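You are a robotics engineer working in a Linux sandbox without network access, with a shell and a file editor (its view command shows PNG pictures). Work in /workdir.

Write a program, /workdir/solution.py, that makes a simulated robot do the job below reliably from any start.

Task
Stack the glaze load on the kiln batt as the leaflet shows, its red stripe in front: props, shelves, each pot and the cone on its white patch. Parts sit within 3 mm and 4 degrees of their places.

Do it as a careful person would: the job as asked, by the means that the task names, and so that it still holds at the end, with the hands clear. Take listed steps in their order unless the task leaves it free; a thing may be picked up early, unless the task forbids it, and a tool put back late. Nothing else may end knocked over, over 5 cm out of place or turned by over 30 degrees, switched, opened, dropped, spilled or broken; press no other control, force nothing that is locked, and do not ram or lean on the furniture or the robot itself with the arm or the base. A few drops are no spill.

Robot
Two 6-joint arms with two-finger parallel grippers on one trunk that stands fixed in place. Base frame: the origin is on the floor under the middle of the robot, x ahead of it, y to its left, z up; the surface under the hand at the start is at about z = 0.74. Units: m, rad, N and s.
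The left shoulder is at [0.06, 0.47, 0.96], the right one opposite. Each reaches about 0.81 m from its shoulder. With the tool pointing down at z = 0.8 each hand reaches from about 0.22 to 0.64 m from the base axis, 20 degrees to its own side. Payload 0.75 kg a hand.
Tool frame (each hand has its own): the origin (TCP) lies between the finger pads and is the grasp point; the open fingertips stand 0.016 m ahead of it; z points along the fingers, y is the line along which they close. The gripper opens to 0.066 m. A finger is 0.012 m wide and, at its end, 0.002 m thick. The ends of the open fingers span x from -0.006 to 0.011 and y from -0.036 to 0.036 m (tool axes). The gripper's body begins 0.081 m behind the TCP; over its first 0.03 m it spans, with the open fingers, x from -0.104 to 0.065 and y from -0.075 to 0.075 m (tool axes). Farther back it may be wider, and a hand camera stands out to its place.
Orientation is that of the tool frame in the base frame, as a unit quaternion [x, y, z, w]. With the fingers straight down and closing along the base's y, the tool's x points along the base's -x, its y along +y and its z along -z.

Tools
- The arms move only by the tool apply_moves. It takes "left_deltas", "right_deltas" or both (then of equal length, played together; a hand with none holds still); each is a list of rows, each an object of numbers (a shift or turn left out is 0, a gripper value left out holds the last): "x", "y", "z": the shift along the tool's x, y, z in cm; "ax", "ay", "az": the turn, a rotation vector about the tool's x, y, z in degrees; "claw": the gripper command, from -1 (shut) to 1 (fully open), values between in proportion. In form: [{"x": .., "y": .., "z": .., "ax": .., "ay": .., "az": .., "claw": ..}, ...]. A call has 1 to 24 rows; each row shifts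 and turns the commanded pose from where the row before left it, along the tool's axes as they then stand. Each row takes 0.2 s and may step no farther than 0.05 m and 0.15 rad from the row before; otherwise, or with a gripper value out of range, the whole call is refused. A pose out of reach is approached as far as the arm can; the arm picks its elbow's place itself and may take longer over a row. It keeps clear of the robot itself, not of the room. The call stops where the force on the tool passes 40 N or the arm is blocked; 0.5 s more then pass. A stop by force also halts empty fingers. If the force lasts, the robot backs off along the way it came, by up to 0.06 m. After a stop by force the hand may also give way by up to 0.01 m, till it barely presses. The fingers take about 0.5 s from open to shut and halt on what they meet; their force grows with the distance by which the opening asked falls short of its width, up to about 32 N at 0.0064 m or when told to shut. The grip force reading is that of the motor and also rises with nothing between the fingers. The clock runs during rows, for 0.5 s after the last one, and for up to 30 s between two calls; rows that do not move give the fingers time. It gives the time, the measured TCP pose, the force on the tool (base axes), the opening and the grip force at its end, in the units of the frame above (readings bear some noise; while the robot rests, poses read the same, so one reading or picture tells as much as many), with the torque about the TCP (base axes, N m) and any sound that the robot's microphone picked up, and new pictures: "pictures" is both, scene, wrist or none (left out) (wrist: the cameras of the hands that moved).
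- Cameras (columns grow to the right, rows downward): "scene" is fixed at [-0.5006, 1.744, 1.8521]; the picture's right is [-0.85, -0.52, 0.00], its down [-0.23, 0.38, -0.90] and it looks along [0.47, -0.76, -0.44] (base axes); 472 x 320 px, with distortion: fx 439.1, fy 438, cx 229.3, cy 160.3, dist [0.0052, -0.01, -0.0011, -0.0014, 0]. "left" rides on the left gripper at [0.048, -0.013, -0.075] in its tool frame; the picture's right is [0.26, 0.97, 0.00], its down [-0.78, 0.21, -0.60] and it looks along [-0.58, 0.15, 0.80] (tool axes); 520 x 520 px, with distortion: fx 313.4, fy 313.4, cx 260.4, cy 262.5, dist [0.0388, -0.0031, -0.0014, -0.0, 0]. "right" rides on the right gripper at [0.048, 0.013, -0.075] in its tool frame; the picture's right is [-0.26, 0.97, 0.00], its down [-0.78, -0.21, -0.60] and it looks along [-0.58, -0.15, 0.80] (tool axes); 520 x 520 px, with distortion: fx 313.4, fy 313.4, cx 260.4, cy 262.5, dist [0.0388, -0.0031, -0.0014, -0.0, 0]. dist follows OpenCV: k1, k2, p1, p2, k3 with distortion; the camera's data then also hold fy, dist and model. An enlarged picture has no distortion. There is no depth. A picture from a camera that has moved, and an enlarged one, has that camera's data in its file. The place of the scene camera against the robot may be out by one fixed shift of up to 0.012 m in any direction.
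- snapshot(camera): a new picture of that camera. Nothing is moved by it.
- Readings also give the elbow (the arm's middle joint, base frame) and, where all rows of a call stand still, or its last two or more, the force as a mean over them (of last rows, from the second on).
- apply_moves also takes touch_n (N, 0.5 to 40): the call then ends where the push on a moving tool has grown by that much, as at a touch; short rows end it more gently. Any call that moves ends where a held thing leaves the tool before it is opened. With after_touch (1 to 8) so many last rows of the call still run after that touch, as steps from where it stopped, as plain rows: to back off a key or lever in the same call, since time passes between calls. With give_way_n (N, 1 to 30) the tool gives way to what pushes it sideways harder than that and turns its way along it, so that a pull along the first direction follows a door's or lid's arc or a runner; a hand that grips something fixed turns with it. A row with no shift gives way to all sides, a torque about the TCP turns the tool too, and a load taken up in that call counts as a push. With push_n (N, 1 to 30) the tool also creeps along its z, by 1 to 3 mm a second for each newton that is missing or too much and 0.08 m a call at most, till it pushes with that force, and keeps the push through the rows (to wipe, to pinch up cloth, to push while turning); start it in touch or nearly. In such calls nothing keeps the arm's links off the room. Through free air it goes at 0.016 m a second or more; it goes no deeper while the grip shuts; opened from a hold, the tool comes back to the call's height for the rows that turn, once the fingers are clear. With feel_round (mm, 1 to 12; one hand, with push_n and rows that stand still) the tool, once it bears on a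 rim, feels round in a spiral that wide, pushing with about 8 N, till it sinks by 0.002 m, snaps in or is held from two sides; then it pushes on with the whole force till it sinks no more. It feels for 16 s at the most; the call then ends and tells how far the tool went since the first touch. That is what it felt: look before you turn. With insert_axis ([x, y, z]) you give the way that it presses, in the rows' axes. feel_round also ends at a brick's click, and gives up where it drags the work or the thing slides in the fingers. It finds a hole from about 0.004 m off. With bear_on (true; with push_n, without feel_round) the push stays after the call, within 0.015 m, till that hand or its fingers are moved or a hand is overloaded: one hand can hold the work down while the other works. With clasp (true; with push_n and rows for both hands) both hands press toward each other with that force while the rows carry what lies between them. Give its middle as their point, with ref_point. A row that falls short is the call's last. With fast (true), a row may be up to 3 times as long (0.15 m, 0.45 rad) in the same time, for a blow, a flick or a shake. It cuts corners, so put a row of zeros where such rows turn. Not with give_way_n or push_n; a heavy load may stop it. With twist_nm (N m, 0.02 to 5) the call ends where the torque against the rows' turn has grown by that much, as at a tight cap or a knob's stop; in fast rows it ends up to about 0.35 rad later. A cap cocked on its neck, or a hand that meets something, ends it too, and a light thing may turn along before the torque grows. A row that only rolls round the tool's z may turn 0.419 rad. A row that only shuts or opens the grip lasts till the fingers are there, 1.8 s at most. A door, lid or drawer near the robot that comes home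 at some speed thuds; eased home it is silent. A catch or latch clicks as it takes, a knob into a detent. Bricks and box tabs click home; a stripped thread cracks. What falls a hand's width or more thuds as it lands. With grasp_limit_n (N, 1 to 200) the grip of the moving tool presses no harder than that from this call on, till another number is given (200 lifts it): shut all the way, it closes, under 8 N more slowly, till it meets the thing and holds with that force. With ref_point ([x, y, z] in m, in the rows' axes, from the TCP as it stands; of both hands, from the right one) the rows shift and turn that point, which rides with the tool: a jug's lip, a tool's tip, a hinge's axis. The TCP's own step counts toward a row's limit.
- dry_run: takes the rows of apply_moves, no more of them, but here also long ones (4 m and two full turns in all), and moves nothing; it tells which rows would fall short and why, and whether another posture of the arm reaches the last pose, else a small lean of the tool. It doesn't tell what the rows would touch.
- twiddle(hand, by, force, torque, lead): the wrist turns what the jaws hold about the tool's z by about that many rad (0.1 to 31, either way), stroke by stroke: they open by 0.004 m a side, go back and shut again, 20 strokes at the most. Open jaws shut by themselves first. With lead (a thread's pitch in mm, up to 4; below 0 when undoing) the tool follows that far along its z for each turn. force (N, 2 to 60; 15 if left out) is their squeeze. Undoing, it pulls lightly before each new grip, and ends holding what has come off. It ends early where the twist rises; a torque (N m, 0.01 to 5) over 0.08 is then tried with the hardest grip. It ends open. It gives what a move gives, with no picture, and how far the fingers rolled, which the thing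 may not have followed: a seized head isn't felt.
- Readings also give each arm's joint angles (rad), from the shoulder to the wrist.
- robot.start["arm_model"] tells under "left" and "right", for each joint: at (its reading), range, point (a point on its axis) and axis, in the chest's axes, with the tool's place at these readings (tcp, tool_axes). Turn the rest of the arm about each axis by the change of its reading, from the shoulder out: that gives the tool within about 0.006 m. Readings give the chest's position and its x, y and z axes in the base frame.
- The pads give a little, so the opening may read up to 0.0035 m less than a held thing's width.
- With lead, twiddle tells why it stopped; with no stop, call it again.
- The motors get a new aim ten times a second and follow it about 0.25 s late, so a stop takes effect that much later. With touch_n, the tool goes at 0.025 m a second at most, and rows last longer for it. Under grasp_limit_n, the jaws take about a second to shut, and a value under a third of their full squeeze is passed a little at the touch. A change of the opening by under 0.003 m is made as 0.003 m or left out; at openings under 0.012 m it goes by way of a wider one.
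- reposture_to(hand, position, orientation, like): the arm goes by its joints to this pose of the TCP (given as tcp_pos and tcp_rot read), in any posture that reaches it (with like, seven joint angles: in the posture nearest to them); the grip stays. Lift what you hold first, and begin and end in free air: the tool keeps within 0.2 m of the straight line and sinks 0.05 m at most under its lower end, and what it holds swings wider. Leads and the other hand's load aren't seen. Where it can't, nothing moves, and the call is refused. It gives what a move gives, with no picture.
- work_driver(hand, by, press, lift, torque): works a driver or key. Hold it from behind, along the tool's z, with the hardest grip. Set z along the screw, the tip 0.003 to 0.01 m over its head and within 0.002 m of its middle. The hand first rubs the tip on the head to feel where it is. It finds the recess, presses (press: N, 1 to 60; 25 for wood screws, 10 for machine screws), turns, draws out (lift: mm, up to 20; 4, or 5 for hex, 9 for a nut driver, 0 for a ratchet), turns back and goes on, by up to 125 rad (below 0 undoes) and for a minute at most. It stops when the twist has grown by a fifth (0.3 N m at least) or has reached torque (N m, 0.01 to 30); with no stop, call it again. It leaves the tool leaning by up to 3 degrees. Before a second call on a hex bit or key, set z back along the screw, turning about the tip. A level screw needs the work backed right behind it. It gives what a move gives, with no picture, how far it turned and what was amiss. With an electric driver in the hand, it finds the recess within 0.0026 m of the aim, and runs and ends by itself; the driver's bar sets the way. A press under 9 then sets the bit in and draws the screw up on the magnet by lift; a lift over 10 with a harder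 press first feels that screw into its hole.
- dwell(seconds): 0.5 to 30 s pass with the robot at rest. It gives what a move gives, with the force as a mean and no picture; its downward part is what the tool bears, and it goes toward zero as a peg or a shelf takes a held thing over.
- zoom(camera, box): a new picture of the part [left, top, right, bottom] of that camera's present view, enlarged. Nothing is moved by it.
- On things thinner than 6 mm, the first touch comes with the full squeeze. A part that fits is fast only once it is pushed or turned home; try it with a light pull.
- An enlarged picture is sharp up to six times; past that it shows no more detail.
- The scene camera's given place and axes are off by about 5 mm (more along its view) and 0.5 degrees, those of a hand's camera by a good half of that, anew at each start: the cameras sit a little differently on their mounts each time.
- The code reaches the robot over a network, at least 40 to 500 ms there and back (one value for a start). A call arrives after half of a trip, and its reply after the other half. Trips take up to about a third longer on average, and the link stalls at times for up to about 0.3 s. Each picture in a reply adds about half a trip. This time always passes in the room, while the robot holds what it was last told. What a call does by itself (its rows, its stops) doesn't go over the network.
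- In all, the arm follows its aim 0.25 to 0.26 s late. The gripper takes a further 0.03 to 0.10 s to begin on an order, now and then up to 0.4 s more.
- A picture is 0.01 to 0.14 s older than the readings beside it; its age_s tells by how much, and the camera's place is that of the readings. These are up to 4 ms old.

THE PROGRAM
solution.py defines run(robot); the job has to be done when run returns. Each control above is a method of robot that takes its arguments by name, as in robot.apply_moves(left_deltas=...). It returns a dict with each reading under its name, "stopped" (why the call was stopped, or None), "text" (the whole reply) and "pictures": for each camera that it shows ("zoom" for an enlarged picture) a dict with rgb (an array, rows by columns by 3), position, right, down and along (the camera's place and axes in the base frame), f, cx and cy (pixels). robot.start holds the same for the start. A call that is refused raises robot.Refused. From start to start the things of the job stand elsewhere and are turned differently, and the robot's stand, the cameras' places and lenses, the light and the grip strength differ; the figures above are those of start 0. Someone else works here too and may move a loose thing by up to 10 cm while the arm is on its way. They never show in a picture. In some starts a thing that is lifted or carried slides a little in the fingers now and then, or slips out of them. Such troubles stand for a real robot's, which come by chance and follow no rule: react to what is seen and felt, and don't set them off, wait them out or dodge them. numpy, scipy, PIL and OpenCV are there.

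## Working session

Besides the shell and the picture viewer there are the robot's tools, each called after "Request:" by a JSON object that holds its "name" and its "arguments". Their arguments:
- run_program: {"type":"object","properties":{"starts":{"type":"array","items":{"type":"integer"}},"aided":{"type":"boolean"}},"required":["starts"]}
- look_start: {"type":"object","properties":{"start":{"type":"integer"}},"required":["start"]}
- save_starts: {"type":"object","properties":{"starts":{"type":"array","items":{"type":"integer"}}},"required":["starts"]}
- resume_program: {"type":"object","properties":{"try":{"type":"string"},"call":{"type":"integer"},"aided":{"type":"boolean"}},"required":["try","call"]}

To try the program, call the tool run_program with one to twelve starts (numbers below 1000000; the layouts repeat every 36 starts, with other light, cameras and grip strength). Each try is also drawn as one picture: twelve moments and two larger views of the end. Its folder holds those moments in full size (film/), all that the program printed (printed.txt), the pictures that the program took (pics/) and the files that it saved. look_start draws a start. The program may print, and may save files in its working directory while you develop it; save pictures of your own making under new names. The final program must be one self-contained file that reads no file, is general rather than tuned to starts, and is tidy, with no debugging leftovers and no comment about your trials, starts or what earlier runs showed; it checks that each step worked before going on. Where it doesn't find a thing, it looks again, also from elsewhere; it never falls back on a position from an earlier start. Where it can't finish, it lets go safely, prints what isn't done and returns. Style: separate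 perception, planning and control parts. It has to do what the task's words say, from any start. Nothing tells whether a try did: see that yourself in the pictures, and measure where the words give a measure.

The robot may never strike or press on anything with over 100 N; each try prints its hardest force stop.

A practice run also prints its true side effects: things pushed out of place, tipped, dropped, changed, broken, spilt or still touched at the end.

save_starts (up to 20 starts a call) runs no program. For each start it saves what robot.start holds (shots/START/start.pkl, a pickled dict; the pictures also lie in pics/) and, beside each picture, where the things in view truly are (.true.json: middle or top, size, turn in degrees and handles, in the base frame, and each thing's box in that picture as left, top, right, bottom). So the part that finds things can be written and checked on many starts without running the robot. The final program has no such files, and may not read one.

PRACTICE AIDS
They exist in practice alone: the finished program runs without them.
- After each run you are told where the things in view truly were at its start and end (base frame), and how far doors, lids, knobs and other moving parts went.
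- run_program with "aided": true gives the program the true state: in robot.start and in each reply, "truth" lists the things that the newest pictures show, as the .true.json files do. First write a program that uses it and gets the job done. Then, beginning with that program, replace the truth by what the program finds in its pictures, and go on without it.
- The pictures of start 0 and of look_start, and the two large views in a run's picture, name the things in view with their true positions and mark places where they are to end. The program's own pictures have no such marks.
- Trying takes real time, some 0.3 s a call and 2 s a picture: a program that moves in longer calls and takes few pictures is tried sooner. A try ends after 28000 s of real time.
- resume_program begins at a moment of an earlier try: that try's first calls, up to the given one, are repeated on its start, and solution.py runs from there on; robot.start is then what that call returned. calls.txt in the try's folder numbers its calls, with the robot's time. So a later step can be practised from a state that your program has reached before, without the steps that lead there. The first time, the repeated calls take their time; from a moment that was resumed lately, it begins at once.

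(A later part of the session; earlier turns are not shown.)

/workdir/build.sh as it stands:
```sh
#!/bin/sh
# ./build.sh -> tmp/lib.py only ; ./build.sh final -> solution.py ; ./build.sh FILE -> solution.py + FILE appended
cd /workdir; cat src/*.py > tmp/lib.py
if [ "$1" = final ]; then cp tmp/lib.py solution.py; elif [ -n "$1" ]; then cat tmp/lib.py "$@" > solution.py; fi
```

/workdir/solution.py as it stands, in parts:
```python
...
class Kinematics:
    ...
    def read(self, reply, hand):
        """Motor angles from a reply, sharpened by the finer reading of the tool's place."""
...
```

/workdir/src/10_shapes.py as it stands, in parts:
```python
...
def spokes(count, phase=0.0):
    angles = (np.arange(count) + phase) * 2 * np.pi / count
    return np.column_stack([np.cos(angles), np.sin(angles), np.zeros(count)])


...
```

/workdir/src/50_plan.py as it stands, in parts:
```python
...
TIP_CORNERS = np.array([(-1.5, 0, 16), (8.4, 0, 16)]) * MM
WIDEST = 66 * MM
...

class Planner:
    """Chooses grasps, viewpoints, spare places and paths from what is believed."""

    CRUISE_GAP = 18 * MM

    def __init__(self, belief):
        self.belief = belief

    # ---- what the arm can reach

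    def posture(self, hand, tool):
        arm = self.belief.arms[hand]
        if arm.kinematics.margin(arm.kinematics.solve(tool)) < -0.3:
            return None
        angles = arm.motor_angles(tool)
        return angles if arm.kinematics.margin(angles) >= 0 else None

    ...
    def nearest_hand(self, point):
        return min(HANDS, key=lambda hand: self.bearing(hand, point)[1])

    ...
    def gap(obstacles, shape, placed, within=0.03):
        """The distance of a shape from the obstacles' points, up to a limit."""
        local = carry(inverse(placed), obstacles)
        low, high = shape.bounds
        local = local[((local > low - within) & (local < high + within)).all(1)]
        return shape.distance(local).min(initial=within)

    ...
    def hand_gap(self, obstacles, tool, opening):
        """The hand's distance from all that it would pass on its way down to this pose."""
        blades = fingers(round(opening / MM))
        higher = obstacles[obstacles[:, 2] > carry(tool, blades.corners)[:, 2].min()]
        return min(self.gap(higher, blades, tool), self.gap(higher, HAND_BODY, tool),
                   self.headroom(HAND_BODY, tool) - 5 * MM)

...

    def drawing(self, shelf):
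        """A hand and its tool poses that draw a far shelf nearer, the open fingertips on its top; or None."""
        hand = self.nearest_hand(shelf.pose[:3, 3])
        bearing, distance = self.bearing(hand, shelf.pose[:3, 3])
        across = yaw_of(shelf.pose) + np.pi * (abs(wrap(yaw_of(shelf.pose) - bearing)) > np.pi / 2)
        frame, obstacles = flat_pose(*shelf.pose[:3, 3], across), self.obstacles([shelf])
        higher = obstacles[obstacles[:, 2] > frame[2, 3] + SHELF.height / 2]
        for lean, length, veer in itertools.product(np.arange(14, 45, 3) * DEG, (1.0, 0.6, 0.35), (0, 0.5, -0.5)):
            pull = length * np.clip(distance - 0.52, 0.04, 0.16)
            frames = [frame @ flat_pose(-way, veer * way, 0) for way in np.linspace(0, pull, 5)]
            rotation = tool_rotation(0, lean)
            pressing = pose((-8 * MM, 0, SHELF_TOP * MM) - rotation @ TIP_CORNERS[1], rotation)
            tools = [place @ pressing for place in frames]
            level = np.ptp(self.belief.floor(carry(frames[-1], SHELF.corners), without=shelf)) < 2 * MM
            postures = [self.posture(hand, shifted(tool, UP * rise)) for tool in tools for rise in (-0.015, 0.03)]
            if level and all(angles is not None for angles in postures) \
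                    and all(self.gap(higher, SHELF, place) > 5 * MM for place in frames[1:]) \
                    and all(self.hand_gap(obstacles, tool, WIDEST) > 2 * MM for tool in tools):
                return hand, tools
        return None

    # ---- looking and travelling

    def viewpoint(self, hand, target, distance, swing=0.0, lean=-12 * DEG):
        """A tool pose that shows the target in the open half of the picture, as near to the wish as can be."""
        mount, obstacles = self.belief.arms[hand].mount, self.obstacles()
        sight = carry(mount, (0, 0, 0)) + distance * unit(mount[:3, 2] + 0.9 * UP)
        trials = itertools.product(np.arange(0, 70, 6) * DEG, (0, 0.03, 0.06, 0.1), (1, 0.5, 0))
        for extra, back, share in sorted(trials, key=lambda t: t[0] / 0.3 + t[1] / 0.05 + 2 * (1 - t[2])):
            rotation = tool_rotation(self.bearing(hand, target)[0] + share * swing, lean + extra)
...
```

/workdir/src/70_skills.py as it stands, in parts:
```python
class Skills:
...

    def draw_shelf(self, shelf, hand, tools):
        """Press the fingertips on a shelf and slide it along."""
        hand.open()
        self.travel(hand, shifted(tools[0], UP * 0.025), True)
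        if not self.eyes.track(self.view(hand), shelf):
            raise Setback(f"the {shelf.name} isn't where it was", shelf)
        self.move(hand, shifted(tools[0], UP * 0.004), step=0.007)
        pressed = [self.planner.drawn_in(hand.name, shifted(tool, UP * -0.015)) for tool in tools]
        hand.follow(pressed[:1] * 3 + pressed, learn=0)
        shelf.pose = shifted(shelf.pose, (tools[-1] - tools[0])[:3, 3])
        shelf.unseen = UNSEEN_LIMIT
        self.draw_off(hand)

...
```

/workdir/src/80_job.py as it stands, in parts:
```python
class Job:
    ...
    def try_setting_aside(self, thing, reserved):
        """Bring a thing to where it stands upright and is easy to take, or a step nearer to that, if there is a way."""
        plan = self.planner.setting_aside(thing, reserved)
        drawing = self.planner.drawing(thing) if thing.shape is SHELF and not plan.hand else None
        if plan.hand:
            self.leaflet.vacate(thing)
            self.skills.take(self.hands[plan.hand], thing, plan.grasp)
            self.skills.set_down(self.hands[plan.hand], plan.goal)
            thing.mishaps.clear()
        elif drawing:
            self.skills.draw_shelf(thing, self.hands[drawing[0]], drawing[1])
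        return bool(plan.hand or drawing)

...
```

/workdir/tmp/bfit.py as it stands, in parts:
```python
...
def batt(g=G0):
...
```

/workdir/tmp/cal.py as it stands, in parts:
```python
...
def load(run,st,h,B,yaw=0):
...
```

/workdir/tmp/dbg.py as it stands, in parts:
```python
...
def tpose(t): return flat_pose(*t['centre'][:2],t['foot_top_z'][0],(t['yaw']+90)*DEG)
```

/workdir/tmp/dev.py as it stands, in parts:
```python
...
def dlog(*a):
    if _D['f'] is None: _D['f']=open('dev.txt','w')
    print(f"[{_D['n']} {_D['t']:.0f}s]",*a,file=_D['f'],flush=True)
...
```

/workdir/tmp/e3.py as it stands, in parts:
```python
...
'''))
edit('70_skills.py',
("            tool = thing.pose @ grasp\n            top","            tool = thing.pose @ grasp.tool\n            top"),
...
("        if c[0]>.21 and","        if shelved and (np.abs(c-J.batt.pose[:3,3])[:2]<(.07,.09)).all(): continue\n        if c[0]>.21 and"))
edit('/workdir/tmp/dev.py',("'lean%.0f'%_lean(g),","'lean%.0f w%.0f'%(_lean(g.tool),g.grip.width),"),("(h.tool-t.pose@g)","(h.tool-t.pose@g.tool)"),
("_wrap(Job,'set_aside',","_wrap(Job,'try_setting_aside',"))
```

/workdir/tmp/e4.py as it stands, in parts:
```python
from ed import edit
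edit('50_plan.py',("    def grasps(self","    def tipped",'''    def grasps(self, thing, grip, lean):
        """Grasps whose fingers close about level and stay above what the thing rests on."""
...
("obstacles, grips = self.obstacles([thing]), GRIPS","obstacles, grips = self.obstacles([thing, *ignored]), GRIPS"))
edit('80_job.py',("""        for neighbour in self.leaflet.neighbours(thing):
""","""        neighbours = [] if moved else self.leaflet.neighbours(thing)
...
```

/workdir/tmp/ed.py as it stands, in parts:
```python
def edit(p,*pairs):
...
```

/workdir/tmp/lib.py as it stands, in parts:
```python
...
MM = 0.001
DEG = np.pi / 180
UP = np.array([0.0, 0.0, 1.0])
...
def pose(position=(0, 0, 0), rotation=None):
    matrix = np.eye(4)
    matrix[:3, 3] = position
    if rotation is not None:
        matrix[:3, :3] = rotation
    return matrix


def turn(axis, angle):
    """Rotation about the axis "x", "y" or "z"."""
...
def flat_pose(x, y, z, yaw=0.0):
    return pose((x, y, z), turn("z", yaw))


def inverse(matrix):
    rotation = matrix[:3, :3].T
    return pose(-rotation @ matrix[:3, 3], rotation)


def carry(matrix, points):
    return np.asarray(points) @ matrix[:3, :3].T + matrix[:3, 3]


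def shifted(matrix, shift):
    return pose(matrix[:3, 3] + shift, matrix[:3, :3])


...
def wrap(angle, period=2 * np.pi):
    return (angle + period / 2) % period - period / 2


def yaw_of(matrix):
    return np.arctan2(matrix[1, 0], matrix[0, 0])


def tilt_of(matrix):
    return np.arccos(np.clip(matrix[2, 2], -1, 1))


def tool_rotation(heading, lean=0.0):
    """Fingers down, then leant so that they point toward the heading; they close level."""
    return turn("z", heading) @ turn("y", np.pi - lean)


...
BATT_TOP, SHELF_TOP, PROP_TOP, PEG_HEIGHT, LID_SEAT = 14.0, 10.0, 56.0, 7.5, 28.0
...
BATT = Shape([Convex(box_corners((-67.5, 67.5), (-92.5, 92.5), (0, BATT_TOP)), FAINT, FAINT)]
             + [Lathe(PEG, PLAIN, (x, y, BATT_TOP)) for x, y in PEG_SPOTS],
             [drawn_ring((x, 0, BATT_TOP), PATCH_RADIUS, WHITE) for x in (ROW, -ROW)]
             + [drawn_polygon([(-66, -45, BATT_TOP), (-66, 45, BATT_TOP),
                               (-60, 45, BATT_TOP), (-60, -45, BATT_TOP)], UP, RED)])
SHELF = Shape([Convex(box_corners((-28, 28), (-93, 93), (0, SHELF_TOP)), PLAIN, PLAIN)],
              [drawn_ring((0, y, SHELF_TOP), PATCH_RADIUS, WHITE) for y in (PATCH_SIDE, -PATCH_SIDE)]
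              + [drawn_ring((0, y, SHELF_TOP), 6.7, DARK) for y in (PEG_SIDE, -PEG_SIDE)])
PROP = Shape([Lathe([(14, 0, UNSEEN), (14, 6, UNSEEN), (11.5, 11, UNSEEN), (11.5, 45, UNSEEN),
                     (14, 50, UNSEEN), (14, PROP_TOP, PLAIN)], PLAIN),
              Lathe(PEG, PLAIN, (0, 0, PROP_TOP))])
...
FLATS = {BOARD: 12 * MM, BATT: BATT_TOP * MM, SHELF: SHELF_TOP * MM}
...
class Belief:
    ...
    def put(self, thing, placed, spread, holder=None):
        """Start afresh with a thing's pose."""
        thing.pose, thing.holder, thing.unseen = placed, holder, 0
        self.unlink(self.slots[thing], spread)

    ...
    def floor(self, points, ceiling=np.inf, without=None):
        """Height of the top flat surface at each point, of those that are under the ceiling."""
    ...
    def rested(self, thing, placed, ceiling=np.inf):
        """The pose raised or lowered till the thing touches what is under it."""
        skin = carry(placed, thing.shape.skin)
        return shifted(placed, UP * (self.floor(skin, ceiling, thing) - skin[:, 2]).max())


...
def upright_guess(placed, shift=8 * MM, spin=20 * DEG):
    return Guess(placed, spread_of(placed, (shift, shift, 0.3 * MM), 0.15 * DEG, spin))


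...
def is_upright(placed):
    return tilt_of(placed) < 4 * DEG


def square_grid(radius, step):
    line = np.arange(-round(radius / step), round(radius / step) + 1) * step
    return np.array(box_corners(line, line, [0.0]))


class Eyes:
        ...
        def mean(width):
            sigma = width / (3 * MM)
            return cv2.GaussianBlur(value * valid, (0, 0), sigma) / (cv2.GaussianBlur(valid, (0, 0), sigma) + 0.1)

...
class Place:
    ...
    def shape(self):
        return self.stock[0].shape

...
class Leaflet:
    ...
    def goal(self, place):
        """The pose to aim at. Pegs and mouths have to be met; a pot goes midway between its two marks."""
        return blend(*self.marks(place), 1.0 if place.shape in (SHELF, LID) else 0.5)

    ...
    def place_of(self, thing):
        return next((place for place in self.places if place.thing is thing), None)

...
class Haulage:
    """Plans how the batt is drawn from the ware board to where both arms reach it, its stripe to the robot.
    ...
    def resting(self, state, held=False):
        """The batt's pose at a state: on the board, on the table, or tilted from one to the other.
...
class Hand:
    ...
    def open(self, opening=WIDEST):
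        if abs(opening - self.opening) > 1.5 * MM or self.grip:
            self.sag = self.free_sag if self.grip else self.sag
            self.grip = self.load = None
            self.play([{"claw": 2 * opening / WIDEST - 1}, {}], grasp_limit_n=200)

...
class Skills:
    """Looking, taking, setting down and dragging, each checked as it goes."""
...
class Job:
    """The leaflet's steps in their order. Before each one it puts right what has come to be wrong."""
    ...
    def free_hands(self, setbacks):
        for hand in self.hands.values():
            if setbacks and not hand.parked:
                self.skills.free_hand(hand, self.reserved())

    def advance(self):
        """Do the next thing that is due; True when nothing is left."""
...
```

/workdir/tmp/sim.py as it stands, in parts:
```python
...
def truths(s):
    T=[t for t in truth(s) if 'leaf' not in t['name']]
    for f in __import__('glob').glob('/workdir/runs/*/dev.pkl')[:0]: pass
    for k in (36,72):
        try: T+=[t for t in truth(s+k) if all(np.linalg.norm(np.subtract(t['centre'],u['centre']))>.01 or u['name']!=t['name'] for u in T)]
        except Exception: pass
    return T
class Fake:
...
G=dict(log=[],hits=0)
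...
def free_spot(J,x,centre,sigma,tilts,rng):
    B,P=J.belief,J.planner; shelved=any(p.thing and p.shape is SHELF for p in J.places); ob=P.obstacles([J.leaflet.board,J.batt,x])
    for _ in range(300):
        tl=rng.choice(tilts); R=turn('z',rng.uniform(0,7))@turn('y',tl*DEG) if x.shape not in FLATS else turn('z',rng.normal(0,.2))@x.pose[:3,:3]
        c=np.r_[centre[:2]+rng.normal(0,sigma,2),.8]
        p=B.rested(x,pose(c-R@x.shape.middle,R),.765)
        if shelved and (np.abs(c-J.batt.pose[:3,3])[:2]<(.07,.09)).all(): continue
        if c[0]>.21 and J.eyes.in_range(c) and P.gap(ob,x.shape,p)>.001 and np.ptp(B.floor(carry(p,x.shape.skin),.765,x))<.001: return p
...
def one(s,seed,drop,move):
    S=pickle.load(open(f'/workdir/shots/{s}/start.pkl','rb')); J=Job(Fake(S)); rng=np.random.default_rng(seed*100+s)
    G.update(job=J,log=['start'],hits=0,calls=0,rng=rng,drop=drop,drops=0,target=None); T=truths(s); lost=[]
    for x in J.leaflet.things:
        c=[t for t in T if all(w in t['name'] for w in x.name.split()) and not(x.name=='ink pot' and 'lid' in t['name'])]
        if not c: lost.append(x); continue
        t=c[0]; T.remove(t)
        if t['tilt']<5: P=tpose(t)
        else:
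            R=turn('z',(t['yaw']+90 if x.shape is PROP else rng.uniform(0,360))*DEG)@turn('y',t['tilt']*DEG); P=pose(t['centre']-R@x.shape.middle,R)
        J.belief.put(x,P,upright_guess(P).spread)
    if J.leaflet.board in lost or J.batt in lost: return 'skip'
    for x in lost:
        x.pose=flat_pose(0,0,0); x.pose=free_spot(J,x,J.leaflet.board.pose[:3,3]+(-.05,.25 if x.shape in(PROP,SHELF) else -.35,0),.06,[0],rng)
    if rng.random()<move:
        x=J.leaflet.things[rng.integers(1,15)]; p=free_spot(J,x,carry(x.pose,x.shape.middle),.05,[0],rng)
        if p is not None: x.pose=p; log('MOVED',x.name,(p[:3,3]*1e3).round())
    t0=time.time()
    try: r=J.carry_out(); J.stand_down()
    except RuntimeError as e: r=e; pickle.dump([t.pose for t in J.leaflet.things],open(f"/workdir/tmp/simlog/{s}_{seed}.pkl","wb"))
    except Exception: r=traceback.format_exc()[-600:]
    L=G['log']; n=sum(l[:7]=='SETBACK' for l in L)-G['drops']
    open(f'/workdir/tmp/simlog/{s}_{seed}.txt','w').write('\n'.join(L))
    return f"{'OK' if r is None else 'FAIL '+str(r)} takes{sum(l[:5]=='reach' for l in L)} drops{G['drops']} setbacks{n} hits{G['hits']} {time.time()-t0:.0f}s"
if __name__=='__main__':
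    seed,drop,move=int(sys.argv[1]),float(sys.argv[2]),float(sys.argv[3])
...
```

```bash
cd /workdir/tmp; cat ed.py; cat ../src/00_head.py | sed -n 1,110p; grep -n "skin" ../src/10_shapes.py; cat ../src/55_haul.py
```

```text
def edit(p,*pairs):
    p=p if p[0]=='/' else '/workdir/src/'+p; s=open(p).read()
    for pair in pairs:
        if len(pair)==2:
            assert s.count(pair[0])==1,(p,pair[0],s.count(pair[0])); s=s.replace(*pair)
        else:
            a=s.index(pair[0]); b=s.index(pair[1],a) if pair[1] else len(s); s=s[:a]+pair[2]+s[b:]
    open(p,'w').write(s)
"""Stack the glaze load on the kiln batt as its leaflet shows.

The file has five parts: geometry, the things of the job, perception, planning and control.
Lengths are in metres, angles in radians, and poses are 4 x 4 matrices.
"""
import itertools
from dataclasses import dataclass, field
from functools import cached_property, lru_cache

import cv2
import numpy as np
from scipy import ndimage
from scipy.spatial import ConvexHull, cKDTree
from scipy.spatial.transform import Rotation

MM = 0.001
DEG = np.pi / 180
UP = np.array([0.0, 0.0, 1.0])
HANDS = ("left", "right")


# ======================================================================================
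# Geometry
# ======================================================================================

def pose(position=(0, 0, 0), rotation=None):
    matrix = np.eye(4)
    matrix[:3, 3] = position
    if rotation is not None:
        matrix[:3, :3] = rotation
    return matrix


def turn(axis, angle):
    """Rotation about the axis "x", "y" or "z"."""
    c, s = np.cos(angle), np.sin(angle)
    rows = {"x": [[1, 0, 0], [0, c, -s], [0, s, c]],
            "y": [[c, 0, s], [0, 1, 0], [-s, 0, c]],
            "z": [[c, -s, 0], [s, c, 0], [0, 0, 1]]}
    return np.array(rows[axis], float)


def flat_pose(x, y, z, yaw=0.0):
    return pose((x, y, z), turn("z", yaw))


def inverse(matrix):
    rotation = matrix[:3, :3].T
    return pose(-rotation @ matrix[:3, 3], rotation)


def carry(matrix, points):
    return np.asarray(points) @ matrix[:3, :3].T + matrix[:3, 3]


def shifted(matrix, shift):
    return pose(matrix[:3, 3] + shift, matrix[:3, :3])


def from_twist(twist):
    """Pose from a shift and a rotation vector."""
    return pose(twist[:3], cv2.Rodrigues(np.array(twist[3:], float))[0])


def to_twist(matrix):
    return np.r_[matrix[:3, 3], Rotation.from_matrix(matrix[:3, :3]).as_rotvec()]


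def adjoint(matrix):
    """Takes a small twist from the pose's own frame to its parent's frame."""
    rotation, out = matrix[:3, :3], np.zeros((6, 6))
    out[:3, :3] = out[3:, 3:] = rotation
    out[:3, 3:] = np.cross(matrix[:3, 3], rotation.T).T
    return out


def blend(first, second, share):
    return first @ from_twist(share * to_twist(inverse(first) @ second))


def dot(first, second):
    return np.einsum("...i,...i->...", first, second)


def unit(vectors):
    return vectors / np.sqrt(dot(vectors, vectors) + 1e-24)[..., None]


def wrap(angle, period=2 * np.pi):
    return (angle + period / 2) % period - period / 2


def yaw_of(matrix):
    return np.arctan2(matrix[1, 0], matrix[0, 0])


def tilt_of(matrix):
    return np.arccos(np.clip(matrix[2, 2], -1, 1))


def tool_rotation(heading, lean=0.0):
    """Fingers down, then leant so that they point toward the heading; they close level."""
    return turn("z", heading) @ turn("y", np.pi - lean)


class Kinematics:
    """One arm: a base turn, a shoulder, an elbow and a spherical wrist."""

    LOW = np.array([-1.3, -1.2, 0.36, -1.9, 0.22, -2.85])
    HIGH = np.array([1.3, 1.20, 2.70, 1.9, 2.12, 2.85])
174:    def skin(self):


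@dataclass
class Stroke:
    """One pull on a peg of the batt: the peg in the batt's frame, and the batt's x, y and yaw along the way."""
    peg: np.ndarray
    states: np.ndarray


class Haulage:
    """Plans how the batt is drawn from the ware board to where both arms reach it, its stripe to the robot.

    It is too heavy to lift by a peg, and a gripped peg turns in the fingers. So the batt follows each
    pull like a trailer, and a beam search strings such strokes together.
    """

    SWING = 0.22  # The batt turns by one radian for so much pull across the line from its middle to the peg.
    HALF = BATT.bounds[1][:2]
    PEGS = np.array(PEG_SPOTS) * MM
    PULLS = np.vstack([spokes(16)[:, :2] * length for length in (0.014, 0.03, 0.055, 0.085)])
    MARGIN = 11 * MM
    NEAREST = STAND_FRONT + 0.012  # The batt's front leaves a finger this much room beside the stand.

    def __init__(self, belief, board, batt):
        self.belief, self.board, self.batt = belief, board, batt
        front = carry(board.pose, BOARD.corners[BOARD.corners[:, 0] < 0])
        self.edge = np.interp((-0.11, 0.11), *front[np.argsort(front[:, 1]), 1::-1].T).min()
        self.site = np.array([min(0.305, (self.NEAREST + self.edge) / 2), 0.0, 0.0])

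    @property
    def state(self):
        return np.array([*self.batt.pose[:2, 3], yaw_of(self.batt.pose)])

    def depth(self, states):
        """Half the batt's extent along x."""
        return np.abs(np.cos(states[..., 2])) * self.HALF[0] + np.abs(np.sin(states[..., 2])) * self.HALF[1]

    def arrived(self, states, slack=1.0):
        misses = np.abs(np.stack([*np.moveaxis(states - self.site, -1, 0)[:2], wrap(states[..., 2])], -1))
        room = np.minimum(self.edge - states[..., 0], states[..., 0] - self.NEAREST) - self.depth(states)
        return (misses < slack * np.array([0.016, 0.022, 2.5 * DEG])).all(-1) & (room > 2.5 * MM / slack)

    def resting(self, state, held=False):
        """The batt's pose at a state: on the board, on the table, or tilted from one to the other.

        The hand that draws it off the board holds it tilted till the end of that stroke.
        """
        x, y, yaw = state
        depth = self.depth(state)
        if x > self.edge or x + depth < self.edge and not held:
            return flat_pose(x, y, TABLE_Z + FLATS[BOARD] * (x > self.edge), yaw)
        slope = FLATS[BOARD] / min(self.edge - x + depth, 2 * depth)
        return pose((x, y, TABLE_Z + slope * depth), turn("y", -slope) @ turn("z", yaw))

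    @staticmethod
    def turned(points, yaws):
        c, s = np.cos(yaws), np.sin(yaws)
        return np.stack([c * points[..., 0] - s * points[..., 1], s * points[..., 0] + c * points[..., 1]], -1)

    def pull(self, states, pegs, pulls, steps=4):
        """The states that the batt passes, in a new first axis, and where the pegs start and end."""
        yaws, track = states[:, 2], []
        start = states[:, :2] + self.turned(pegs, yaws)
        for step in range(1, steps + 1):
            yaws = yaws + dot(unit(self.turned(pegs, yaws + np.pi / 2)), pulls) / (steps * self.SWING)
            track.append(np.column_stack([start + pulls * step / steps - self.turned(pegs, yaws), yaws]))
        return np.array(track), np.array([start, start + pulls])

    def touches(self, track, thing):
        """For each stroke of a track: does the batt come too near to the thing?"""
        points = carry(thing.pose, thing.shape.skin)[:, :2]
        points = points[np.unique((points / 0.012).round(), axis=0, return_index=True)[1]]
        points = points[np.linalg.norm(points[:, None] - track[-1, ::37, :2], axis=2).min(1) < 0.2]
        local = self.turned(points[:, None, None] - track[1::2, :, :2], -track[1::2, :, 2])
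        return (np.abs(local) < self.HALF + self.MARGIN).all(-1).any((0, 1))

    def allowed(self, states, track):
        """The batt keeps off the stand, turns while it is on the board, and never climbs back."""
        xs, depths = track[..., 0], self.depth(track)
        was_down = states[:, 0] + self.depth(states) < self.edge
        skew = np.abs(wrap(track[..., 2]))
        return ((xs - depths > np.minimum(STAND_FRONT + 0.008, states[:, 0] - self.depth(states)))
                & ((xs > self.edge + 0.008) | (skew < np.maximum(28 * DEG, np.abs(wrap(states[:, 2])))))
                & ((states[:, 0] > self.edge) | (xs < states[:, 0] + 0.005) | was_down)
                & (~was_down | (xs + depths < self.edge))).all(0)

    def plan(self, beam=40):
        """Strokes that bring the batt to the site, if there are any, and the things that have to make way."""
        things = [thing for thing in self.belief.standing() if thing.shape not in (BOARD, BATT)]
        trouble = np.array([8.0 if thing.shape is SHELF else 2.5 for thing in things])
        shoulders = np.array([arm.kinematics.shoulder[:2] for arm in self.belief.arms.values()])
        states, costs, hit, stories = self.state[None], np.zeros(1), np.zeros((1, len(things)), bool), [[]]
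        best_cost, best = np.inf, ([], [])
        for depth in range(20):
            parent, peg, pull = (index.ravel() for index in np.indices((len(states), 4, len(self.PULLS))))
            track, ends = self.pull(states[parent], self.PEGS[peg], self.PULLS[pull])
            reach = np.linalg.norm(ends[:, None] - shoulders[:, None], axis=3).max(0).min(0)
            strain = ((reach - 0.57).clip(0) / 0.05) ** 2
            cost = costs[parent] + 1 + np.linalg.norm(self.PULLS[pull], axis=1) / 0.2 + strain
            cost[(reach > 0.71) | ~self.allowed(states[parent], track)] = np.inf
            done = self.arrived(track[-1], 0.6)
            distance = np.linalg.norm(track[-1, :, :2] - self.site[:2], axis=1)
            way = np.hypot(distance / 0.05, wrap(track[-1, :, 2]) / 0.17)
            ahead = ~done * (1 + way) * 1.15 ** depth
            rows = np.argsort(cost + ahead + hit[parent] @ trouble)[:25 * beam]
            rows = rows[np.isfinite(cost[rows])]
            if not len(rows):
                break
            hits = hit[parent[rows]] | np.array([self.touches(track[:, rows], thing) for thing in things], bool).T
            order = np.argsort(cost[rows] + ahead[rows] + hits @ trouble)
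            cells = (track[-1, rows[order]] / (0.012, 0.012, 4 * DEG)).round()
            order = order[np.sort(np.unique(cells, axis=0, return_index=True)[1])[:beam]]
            rows, hit = rows[order], hits[order]
            states, costs = track[-1, rows], cost[rows]
            stories = [stories[parent[row]] + [Stroke(self.PEGS[peg[row]], track[:, row])] for row in rows]
            totals = costs + hit @ trouble
            for index in np.flatnonzero(done[rows]):
                if totals[index] < best_cost:
                    best_cost, best = totals[index], (stories[index], list(itertools.compress(things, hit[index])))
            if totals.min() + 1 >= best_cost:
                break
        return best

    def swept(self, strokes):
        """Points of the ground that the batt covers on its way and at the site."""
        states = [self.site] + [state for stroke in strokes for state in stroke.states]
        return np.vstack([carry(self.resting(state), BATT.skin[::6]) for state in states])

    def tools(self, stroke, grasp):
        """The tool's poses along a stroke; it stays as upright as it starts."""
        start, point = self.batt.pose @ grasp.tool, carry(grasp.tool, PAD)
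        rotations = [turn("z", state[2] - self.state[2]) @ start[:3, :3] for state in stroke.states]
        held = self.batt.pose[2, 3] > TABLE_Z + FLATS[BOARD] / 4
        return [pose(carry(self.resting(state, held), point) - rotation @ PAD, rotation)
                for state, rotation in zip(stroke.states, rotations)]

    def hold(self, planner, stroke):
        """The hand and the grasp on the peg that suit a stroke."""
        best, obstacles, opening = Transfer(), planner.obstacles([self.batt]), PEG_GRIP.openings[-1]
        for lean, hand, heading in itertools.product(LEANS[np.abs(LEANS) < 45 * DEG], HANDS, HEADINGS):
            if 3 * lean_cost(lean) >= best.cost:
                continue
            grasp = grasp_of(PEG_GRIP, heading, lean, stroke.peg)
            cost = planner.shyness(self.batt, grasp)
            for tool in [self.batt.pose @ grasp.tool, *self.tools(stroke, grasp)[1::2]]:
                cost += planner.effort(hand, tool, opening, obstacles) if cost < best.cost else 0
            if cost < best.cost:
                best = Transfer(hand, grasp, self.resting(stroke.states[-1]), cost)
        return best
```

```bash
cd /workdir/tmp; cp -r ../src /workdir/tmp/src_v20; cat > e1.py <<'EOF'
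from ed import edit
edit('50_plan.py',
('''class Planner:
''','''@dataclass
class Drawing:
    """A hand, its opening, and the tool poses along which its fingertips slide a shelf."""
    hand: str
    opening: float
    tools: list


class Planner:
'''),
('    def drawing(self, shelf):','    # ---- looking and travelling','''    # ---- sliding a shelf

    def slides(self, hand, shelf, obstacles):
        """The free shifts that leave a shelf easier to take, the best first."""
        def levels(shift):
            points = carry(shelf.pose, np.vstack([SHELF.middle, SHELF.skin])) + shift
            return self.belief.floor(points, shelf.pose[2, 3] + SHELF.height, shelf)

        def room(shift):
            return self.gap(higher, SHELF, shifted(shelf.pose, shift))

        def plight(shift):
            reach, below = self.bearing(hand, shelf.pose[:3, 3] + shift)[1], levels(shift)
            return ((reach - 0.46) / 0.06) ** 2 + 12 * np.mean(below < below.max()) \\
                + ((0.03 - room(shift)) / 0.015) ** 2 + np.linalg.norm(shift) / 0.1

        higher = obstacles[obstacles[:, 2] > levels(0).max() + SHELF.height / 2]
        shifts = [shift for length in (0.02, 0.04, 0.07, 0.1, 0.14) for shift in spokes(16) * length
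                  if levels(shift)[0] == levels(0)[0] and plight(shift) < plight(0) - 0.7
                  and all(room(share * shift) > min(5 * MM, room(0) - 0.5 * MM) for share in np.arange(1, 6) / 5)]
        return sorted(shifts, key=plight)

    def pressings(self, hand, shelf):
        """Openings and tool poses that set both fingertips on a shelf, the steadiest first."""
        bearing = self.bearing(hand, shelf.pose[:3, 3])[0]
        askew = wrap(yaw_of(shelf.pose) - bearing, np.pi)
        trials = itertools.product(np.arange(14, 45, 3) * DEG, (0, 0.5, 1))
        for lean, share in sorted(trials, key=lambda trial: trial[0] + 0.25 * trial[1]):
            across = share * askew
            rotation = tool_rotation(bearing + askew - across, lean)
            tips = carry(shelf.pose, UP * SHELF_TOP * MM) - turn("z", bearing + askew - across)[:, 0] * 8 * MM
            opening = min(WIDEST, 30 * MM / max(abs(np.sin(across)), 0.1))
            yield opening, pose(tips - rotation @ TIP_CORNERS[1], rotation)

    def drawing(self, shelf):
        """A way to slide a shelf that can't be gripped where it lies, with the fingertips on its top; or None."""
        def workable(opening, tool):
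            return all(self.posture(hand, shifted(tool, UP * rise)) is not None for rise in (-0.015, 0.03)) \\
                and self.hand_gap(obstacles, tool, opening) > 2 * MM

        hand, obstacles = self.nearest_hand(shelf.pose[:3, 3]), self.obstacles([shelf])
        pressings = [pressing for pressing in self.pressings(hand, shelf) if workable(*pressing)]
        for shift, (opening, start) in itertools.product(self.slides(hand, shelf, obstacles), pressings[:8]):
            tools = [shifted(start, share * shift) for share in np.linspace(0, 1, 5)]
            if all(workable(opening, tool) for tool in tools[:0:-1]):
                return Drawing(hand, opening, tools)
        return None

'''))
edit('70_skills.py',
('''    def draw_shelf(self, shelf, hand, tools):
        """Press the fingertips on a shelf and slide it along."""
        hand.open()
''','''    def draw_shelf(self, shelf, drawing):
        """Press the fingertips on a shelf and slide it along."""
        hand, tools = self.hands[drawing.hand], drawing.tools
        hand.open(drawing.opening)
'''))
edit('80_job.py',('self.skills.draw_shelf(thing, self.hands[drawing[0]], drawing[1])','self.skills.draw_shelf(thing, drawing)'))
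EOF
python3 e1.py; cd ..; ./build.sh; sed -n 165,190p src/10_shapes.py; cat tmp/dev.py
```

```text
    def __init__(self, parts, drawings=()):
        self.parts = parts
        self.drawings = list(drawings)

    @cached_property
    def ridges(self):
        return np.vstack([part.ridges for part in self.parts] + self.drawings)

    @cached_property
    def skin(self):
        """Points on the surface, about 4 mm apart."""
        points = [part.ridges[:, :3] for part in self.parts]
        for part in self.parts:
            if isinstance(part, Convex):
                spans = zip(part.corners.min(0), part.corners.max(0))
                grid = np.array(box_corners(*[np.linspace(a, b, int((b - a) / 0.008) + 2) for a, b in spans]))
                points.append(grid[np.abs(part.distance(grid)) < 1e-6])
        points = np.vstack(points)
        return points[np.unique((points / (4 * MM)).round(), axis=0, return_index=True)[1]]

    @cached_property
    def corners(self):
        """Corners of the parts, or of the boxes round them."""
        return np.vstack([(part if isinstance(part, Convex) else part.bounds).corners for part in self.parts])

    @cached_property

# ---------------- dev hooks
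import pickle as _pk, time as _time, traceback as _tb
np.set_printoptions(suppress=True,linewidth=200,precision=1)
_D=dict(n=0,log=[],looks=[],truth={},t=0,f=None,calls=[])
def dlog(*a):
    if _D['f'] is None: _D['f']=open('dev.txt','w')
    print(f"[{_D['n']} {_D['t']:.0f}s]",*a,file=_D['f'],flush=True)
class Rec:
    def __init__(s,r): s.r=r; s.start=r.start; s.Refused=r.Refused; s.see(r.start)
    def see(s,r):
        _D['t']=r.get('t',_D['t'])
        if r.get('truth'): _D['truth']=r['truth']
        _D['calls'].append({k:({c:{a:b for a,b in p.items() if a!='rgb'} for c,p in v.items()} if k=='pictures' else v) for k,v in r.items()})
    def __getattr__(s,k):
        def f(**kw):
            _D['n']+=1
            try: r=getattr(s.r,k)(**kw)
            except s.r.Refused as e: dlog('REFUSED',k,e); _D['calls'].append(('refused',str(e))); raise
            s.see(r)
            if r.get('stopped'): dlog('STOPPED',r['stopped'][:70])
            return r
        return f
def _wrap(cls,name,before=None,after=None):
    o=getattr(cls,name)
    def f(s,*a,**k):
        if before: before(s,*a,**k)
        r=o(s,*a,**k)
        if after: after(r,s,*a,**k)
        return r
    setattr(cls,name,f)
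def _vi(r,s,*a,**k): s.n=_D['n']
_wrap(View,'__init__',after=_vi)
_om=Eyes.measure
def _ms(s,view,thing,*a,**k):
    X=None
    F=_om(s,view,thing,*a,**k); _D['looks'].append((view.n,view.hand,view.opening,thing.name,F.pose,round(F.share,2),round(F.expected),thing.holder,s.belief.arms[view.hand].mount)); _D['fit']=F; return F
Eyes.measure=_ms
def true_of(t):
    w=t.name.split()[-1]; c=carry(t.pose,t.shape.middle)
    C=[x for x in _D['truth'] if all(v in x['name'] for v in t.name.split()) and not(w=='pot' and 'lid' in x['name'])]
    return min(C,key=lambda x:np.linalg.norm(c-x['centre'])) if C else None
def where(t):
    if t.pose is None: return t.name+' ?'
    c=carry(t.pose,t.shape.middle); x=None if t.holder else true_of(t)
    return f"{t.name} {(c*1e3).round().astype(int)} tilt{tilt_of(t.pose)/DEG:.0f} yaw{yaw_of(t.pose)/DEG:.0f}"+(f" err{(c-x['centre'])*1e3} T{x['tilt']} Y{wrap(x['yaw']+90,360):.0f}" if x else '')
_wrap(Eyes,'adopt',before=lambda s,t,g,v:_D.__setitem__('score',g.score))
_wrap(Job,'get_bearings',after=lambda r,s:[dlog('  found',where(t)) for t in s.leaflet.things])
_wrap(Setback,'__init__',before=lambda s,m,*a:(dlog('SETBACK',m[:60]),dump()))
def _lean(g): return np.arctan2(np.hypot(*g[:2,2]),-g[2,2])*np.sign(-g[2,0]+1e-9)/DEG
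_wrap(Skills,'reach_for',before=lambda s,h,t,g:dlog('reach',h.name,'lean%.0f w%.0f'%(_lean(g.tool),g.grip.width),where(t)),after=lambda r,s,h,t,g:dlog('  at grasp',(h.tool-t.pose@g.tool)[:3,3]*1e3,'share %.2f'%_D['fit'].share,'open %.1f'%(h.opening*1e3)))
_wrap(Hand,'shut',after=lambda r,s,f:dlog('  shut %.1f'%(s.opening*1e3),s.reply[s.name+'_grasp_force']))
def _cl(s,h,v): _D['p']=h.load.pose.copy()
def _cl2(r,s,h,v):
    d=to_twist(h.load.pose@inverse(_D['p']))
    if np.abs(d[:3]).max()>.0007 or np.abs(d[3:]).max()>DEG or _D['fit'].share<.55: dlog('  inhand',d[:3]*1e3,d[3:]/DEG,'share %.2f'%_D['fit'].share,'w %.1f'%(h.opening*1e3))
_wrap(Skills,'check_load',before=_cl,after=_cl2)
_wrap(Skills,'press_down',after=lambda r,s,h,*a,**k:dlog('  touch',(h.tool@h.load.pose-a[0])[:3,3]*1e3,h.reply[h.name+'_wrist_force']))
_wrap(Skills,'locate',after=lambda r,s,t,*a,**k:dlog('located %.2f'%_D['score'],where(t)))
_wrap(Skills,'survey',before=lambda s:dlog('SURVEY'))
_wrap(Skills,'sight',after=lambda r,s,t,*a,**k:dlog('sighted',where(t)))
_wrap(Job,'look_again',before=lambda s,t:dlog('AGAIN',t.name,t.unseen))
_wrap(Job,'try_setting_aside',before=lambda s,t,r:dlog('ASIDE',t.name))
_wrap(Skills,'draw_shelf',before=lambda s,t,h,T:dlog('DRAW',h.name,(T[-1]-T[0])[:3,3]*1e3,'lean%.0f'%(np.arccos(-T[0][2,2])/DEG)))
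_wrap(Skills,'pull_batt',before=lambda s,b,h,T:dlog('PULL to',h.goal[:3,3]*1e3,'%.0f'%(yaw_of(h.goal)/DEG)))
def _op(r,s,*a):
    if _D.pop('ld',None) is not None: dlog('  open moved',(s.tool-_D['rel'])[:3,3]*1e3)
_wrap(Hand,'open',before=lambda s,*a:_D.update(rel=s.tool,ld=s.load),after=_op)
_wrap(Hand,'relax',before=lambda s:_D.update(rel=s.tool),after=lambda r,s:np.abs(s.tool-_D['rel'])[:3,3].max()>.0015 and dlog('  relax moved',(s.tool-_D['rel'])[:3,3]*1e3))
_wrap(Skills,'line_up',before=lambda s,*a:_D.update(n0=_D['n']),after=lambda r,s,h,g,z,*a:dlog('  lined',(h.tool@h.load.pose-g())[:3,3]*1e3,'calls',_D['n']-_D['n0']))
_wrap(Job,'__init__',after=lambda r,s,*a:_D.update(job=s))
def dump():
    J=_D.get('job')
    if J: _pk.dump(dict(things=[(t.name,t.pose,t.holder,t.mishaps) for t in J.leaflet.things],places=[J.leaflet.things.index(p.thing) if p.thing else None for p in J.places],errors={h:J.belief.arms[h].errors for h in HANDS},cov=J.belief.covariance.astype(np.float32),wood=J.eyes.wood,hands={h:(x.angles,x.opening) for h,x in J.hands.items()}),open(f"state{_D['n']}.pkl",'wb'))
def true_miss(J,place,t):
    b=true_of(J.batt); x=true_of(t)
    if not b or not x: return ''
    B=flat_pose(*b['centre'][:2],b['foot_top_z'][0],(b['yaw']+90)*DEG)
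    m=carry(inverse(B),(*x['centre'][:2],x['foot_top_z'][0]))*1e3-place.spot
    return f"TRUE {m} T{x['tilt']} Y{wrap(x['yaw']-b['yaw'],360):.0f}"
def report(J,place,t):
    m=inverse(J.batt.pose@pose(np.array(place.spot)*MM))@t.pose
    return f"{t.name} {m[:3,3]*1e3} tilt{tilt_of(m)/DEG:.1f} yaw{yaw_of(m)/DEG:.1f} fit{J.leaflet.misfit(place,t):.2f} "+true_miss(J,place,t)
def _sits(r,s,place,t,*a):
    if not a and s.misfit(place,t)<5 and _D.get('ls')!=_D['n']: dlog('SITS' if r else 'OFF',report(_D['job'],place,t)); _D['ls']=_D['n']
_wrap(Leaflet,'sits',after=_sits)
def _insp(r,s):
    dlog('INSPECT')
    for p in s.places: dlog('   end',report(s,p,p.thing),p.thing.unseen)
_wrap(Job,'inspect',after=_insp)
def dev_end():
    _pk.dump((_D['calls'],_D['looks']),open('dev.pkl','wb')); dlog('cpu',_time.process_time())
_run=run
def run(robot):
    try: _run(Rec(robot))
    except Exception: dlog(_tb.format_exc()); print('CRASH')
    dev_end()
```

```bash
cd /workdir/tmp; python3 - <<'EOF'
from ed import edit
edit('/workdir/tmp/dev.py',("before=lambda s,t,h,T:dlog('DRAW',h.name,(T[-1]-T[0])[:3,3]*1e3,'lean%.0f'%(np.arccos(-T[0][2,2])/DEG)))",
"before=lambda s,t,d:dlog('DRAW',d.hand,(d.tools[-1]-d.tools[0])[:3,3]*1e3,'lean%.0f open%.0f'%(np.arccos(-d.tools[0][2,2])/DEG,d.opening*1e3)))"))
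EOF
cat > sim2.py <<'EOF'
# one thing is moved by up to 10 cm (overhang and tilt allowed) just before it is due; is it still placed?
from sim import *
def settle_flat(J,x,p):
    """physical rest of a flat thing near the board's edge"""
    bd=J.leaflet.board.pose; half=np.array([.155,.38]); yaw=yaw_of(p); c=p[:3,3]
    p=flat_pose(*c[:2],.752,yaw); lc=carry(inverse(bd),c)[:2]
    if (np.abs(lc)<half).all(): return p
    sk=carry(inverse(bd)@p,x.shape.skin)[:,:2]
    if not (np.abs(sk)<half).all(1).any(): return flat_pose(*c[:2],.74,yaw)
    ax=np.argmax(np.abs(lc)-half); sg=np.sign(lc[ax]); out=(sk[:,ax]*sg).max()-half[ax]
    slope=.012/out; n=bd[:3,ax]*sg
    R=Rotation.from_rotvec(np.cross(UP,n)*slope).as_matrix()
    return pose((*c[:2],.752-slope*(abs(lc[ax])-half[ax])),R@turn('z',yaw))
_draw=Skills.draw_shelf
def draw(s,t,d): _draw(s,t,d); t.pose=settle_flat(G['job'],t,t.pose)
Skills.draw_shelf=draw
def moved(J,x,rng):
    B,P=J.belief,J.planner; ob=P.obstacles([J.leaflet.board,x])
    for _ in range(200):
        a=rng.uniform(0,2*np.pi); d=np.array([np.cos(a),np.sin(a),0])*rng.uniform(.04,.1)
        p=shifted(x.pose,d)
        if x.shape in FLATS: p=settle_flat(J,x,p@flat_pose(0,0,0,rng.normal(0,G['twist'])))
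        else:
            if not is_upright(p) and tilt_of(p)<50*DEG: p=flat_pose(*p[:3,3])
            p=B.rested(x,p,.765); m=carry(p,x.shape.middle)
            if np.ptp(B.floor(m+square_grid(.008,.008),.765,x))>.001: continue
            if tilt_of(p)>.1 and np.ptp(B.floor(carry(p,x.shape.skin),.765,x))>.001: continue
        c=carry(p,x.shape.middle)
        if c[0]>.22 and c[0]<J.leaflet.board.pose[0,3]+.15 and P.gap(ob,x.shape,p)>.002: return p
def one2(s,seed,kind):
    S=pickle.load(open(f'/workdir/shots/{s}/start.pkl','rb')); J=Job(Fake(S)); rng=np.random.default_rng(seed*100+s)
    G.update(job=J,log=['start'],hits=0,calls=0,rng=rng,drop=0,drops=0,target=None); T=truths(s); lost=[]
    for x in J.leaflet.things:
        c=[t for t in T if all(w in t['name'] for w in x.name.split()) and not(x.name=='ink pot' and 'lid' in t['name'])]
        if not c: lost.append(x); continue
        t=c[0]; T.remove(t)
        if t['tilt']<5: P=tpose(t)
        else:
            R=turn('z',(t['yaw']+90 if x.shape is PROP else rng.uniform(0,360))*DEG)@turn('y',t['tilt']*DEG); P=pose(t['centre']-R@x.shape.middle,R)
        J.belief.put(x,P,upright_guess(P).spread)
    if J.leaflet.board in lost or J.batt in lost: return 'skip'
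    for x in lost:
        x.pose=flat_pose(0,0,0); x.pose=free_spot(J,x,J.leaflet.board.pose[:3,3]+(-.05,.25 if x.shape in(PROP,SHELF) else -.35,0),.06,[0],rng)
    C=[t for t in J.leaflet.things[1:] if kind in t.name or kind=='round' and t.shape not in FLATS]; x=C[rng.integers(len(C))]
    J.haulage=Haulage(J.belief,J.leaflet.board,J.batt)
    if x is not J.batt:
        J.batt.pose=J.haulage.resting(J.haulage.site); J.sited=True
        for t in J.leaflet.things[2:]:
            if J.planner.gap(carry(t.pose,t.shape.skin),BATT,J.batt.pose)<.02: t.pose=free_spot(J,t,np.array([.5,0,0]),.06,[0],rng)
        for pl in J.places:
            if x in pl.stock and not [t for t in pl.stock if t is not x and not J.leaflet.place_of(t)][:int(rng.random()<.6)]: break
            t=[t for t in pl.stock if t is not x and not J.leaflet.place_of(t)][0]; t.pose=J.leaflet.goal(pl); pl.thing=t
    p=moved(J,x,rng)
    if p is None: return 'skip'
    x.pose=p; tag=f"{x.name} {(carry(p,x.shape.middle)*1e3).round()} yaw{yaw_of(p)/DEG:.0f} tilt{tilt_of(p)/DEG:.0f} board{(J.leaflet.board.pose[:2,3]*1e3).round()}"
    for h in J.hands.values(): h.parked=False
    t0=time.time(); sb=[]; r='LOOP'
    try:
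        for _ in range(40):
            try:
                J.free_hands(sb); J.advance()
                if (J.sited if x is J.batt else J.leaflet.place_of(x)): r=None; break
            except Setback as e:
                sb.append(e)
                if e.lost: e.lost.unseen=3
                if len(sb)>5: r=e; break
    except RuntimeError as e: r=e
    except Exception: r=traceback.format_exc()[-600:]
    L=G['log']; open(f'/workdir/tmp/simlog/m{s}_{seed}.txt','w').write('\n'.join(L))
    st=(sum(l[:5]=='reach' for l in L),sum(l[:4]=='draw' for l in L))
    G['stat'].append((*st,time.time()-t0))
    if r is None and not G['hits'] and not sb and st[1]<3: return None
    return f"{'ok' if r is None else 'FAIL '+str(r)} | {tag} takes,draws{st} setbacks{len(sb)} hits{G['hits']}"
if __name__=='__main__':
    kind=sys.argv[1]; G['twist']=float(sys.argv[2]); G['stat']=[]
    for seed in range(int(sys.argv[3]),int(sys.argv[4])):
        for s in range(36):
            r=one2(s,seed,kind)
            if r and r!='skip': print(s,seed,r,flush=True)
    print(len(G['stat']),np.mean(G['stat'],0),np.max(G['stat'],0))
EOF
(timeout 550 python3 sim2.py shelf 0 0 4 > o1.txt 2>&1 &  timeout 550 python3 sim2.py shelf 1.0 10 14 > o2.txt 2>&1; wait); cat o1.txt; echo; cat o2.txt
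```

```text
2 0 FAIL STUCK half shelf [773. 233. 757.] tilt0 head0 | half shelf [773. 233. 757.] yaw-21 tilt0 board[625. -50.] takes,draws(0, 0) setbacks0 hits0
17 0 ok | half shelf [668. 291. 757.] yaw-141 tilt0 board[525.  50.] takes,draws(2, 1) setbacks0 hits1
32 2 ok | half shelf [658. 198. 757.] yaw-21 tilt0 board[525.   0.] takes,draws(2, 1) setbacks0 hits1
29 3 ok | half shelf [665. 381. 757.] yaw23 tilt0 board[525. 100.] takes,draws(1, 1) setbacks0 hits1
136 [1.22 0.28 0.83] [3.   2.   1.69]

33 10 ok | half shelf [643. 203. 757.] yaw-60 tilt0 board[525.   0.] takes,draws(2, 1) setbacks0 hits1
136 [1.2  0.25 0.79] [2.   1.   1.67]
```

```bash
cd /workdir/tmp; grep -h -B1 HIT simlog/m17_0.txt simlog/m32_2.txt simlog/m29_3.txt simlog/m33_10.txt; (timeout 570 python3 sim2.py batt 0 0 2 > o1.txt 2>&1 &  timeout 570 python3 sim2.py round 0 10 18 > o2.txt 2>&1; wait); cat o1.txt; echo; cat o2.txt
```

```text
draw half shelf [668. 291. 752.]
HIT -7 lean20 [663. 290. 765.] [('ware board', 'f')] stand30 ['set_aside', 'try_setting_aside', 'draw', 'f', 'draw_shelf']
--
draw half shelf [658. 198. 752.]
HIT -3 lean20 [652. 200. 765.] [] stand30 ['set_aside', 'try_setting_aside', 'draw', 'f', 'draw_shelf']
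--
draw half shelf [665. 381. 752.]
HIT -6 lean23 [659. 378. 765.] [('ware board', 'f')] stand30 ['set_aside', 'try_setting_aside', 'draw', 'f', 'draw_shelf']
--
draw half shelf [643. 203. 752.]
HIT -3 lean17 [641. 207. 765.] [('ware board', 'f')] stand30 ['set_aside', 'try_setting_aside', 'draw', 'f', 'draw_shelf']
68 [5.31 0.   4.08] [ 8.    0.   13.95]

31 17 FAIL STUCK lid [663. -41. 765.] tilt0 head0 | lid [663. -41. 765.] yaw0 tilt0 board[625. 150.] takes,draws(0, 0) setbacks0 hits0
272 [1.31 0.   1.19] [5.   0.   3.79]
```

```bash
cd /workdir; grep -n "def slides\|def pressings\|def drawing\|class Drawing" src/50_plan.py; grep -n "draw_shelf" src/*.py tmp/dev.py | cut -c1-160; awk 'length>120' src/*.py | head
./build.sh tmp/dev.py; python3 -c "import ast;ast.parse(open('solution.py').read())"; cat tmp/sum.sh tmp/end.sh
```

```text
85:class Drawing:
294:    def slides(self, hand, shelf, obstacles):
314:    def pressings(self, hand, shelf):
326:    def drawing(self, shelf):
src/70_skills.py:311:    def draw_shelf(self, shelf, drawing):
src/80_job.py:175:            self.skills.draw_shelf(thing, drawing)
tmp/dev.py:64:_wrap(Skills,'draw_shelf',before=lambda s,t,d:dlog('DRAW',d.hand,(d.tools[-1]-d.tools[0])[:3,3]*1e3,'lean%.0f open%.0f'%(np.arccos(-d.tools[0][2,2
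#!/bin/bash
# sum.sh RUN : troubles of each start
for d in /workdir/runs/$1_start*; do echo "== ${d##*start} $(tail -1 $d/dev.txt)"; grep -E "SETBACK|STOPPED|REFUSED|OFF|Traceback|Error" $d/dev.txt | sed -E 's/ [0-9]+s\]/]/; s/ yaw[-0-9.]+ fit/ fit/' | cut -c1-110 | awk '{k=$2 $3 $4 $5 $6; if(k!=p||$2=="OFF")print; p=k}' | head -${2:-12}; done
#!/bin/bash
for d in /workdir/runs/$1_start*; do grep "   end" $d/dev.txt | tail -13 | grep TRUE | sed -E 's/.*fit([0-9.]+) TRUE \[ *([-0-9.]+) +([-0-9.]+).*/\1 \2 \3/' | awk '{m=sqrt($2*$2+$3*$3); if(m>M)M=m; if($1>F)F=$1} END{printf "%.2f/%.1f ",F,M}'; done; echo
```

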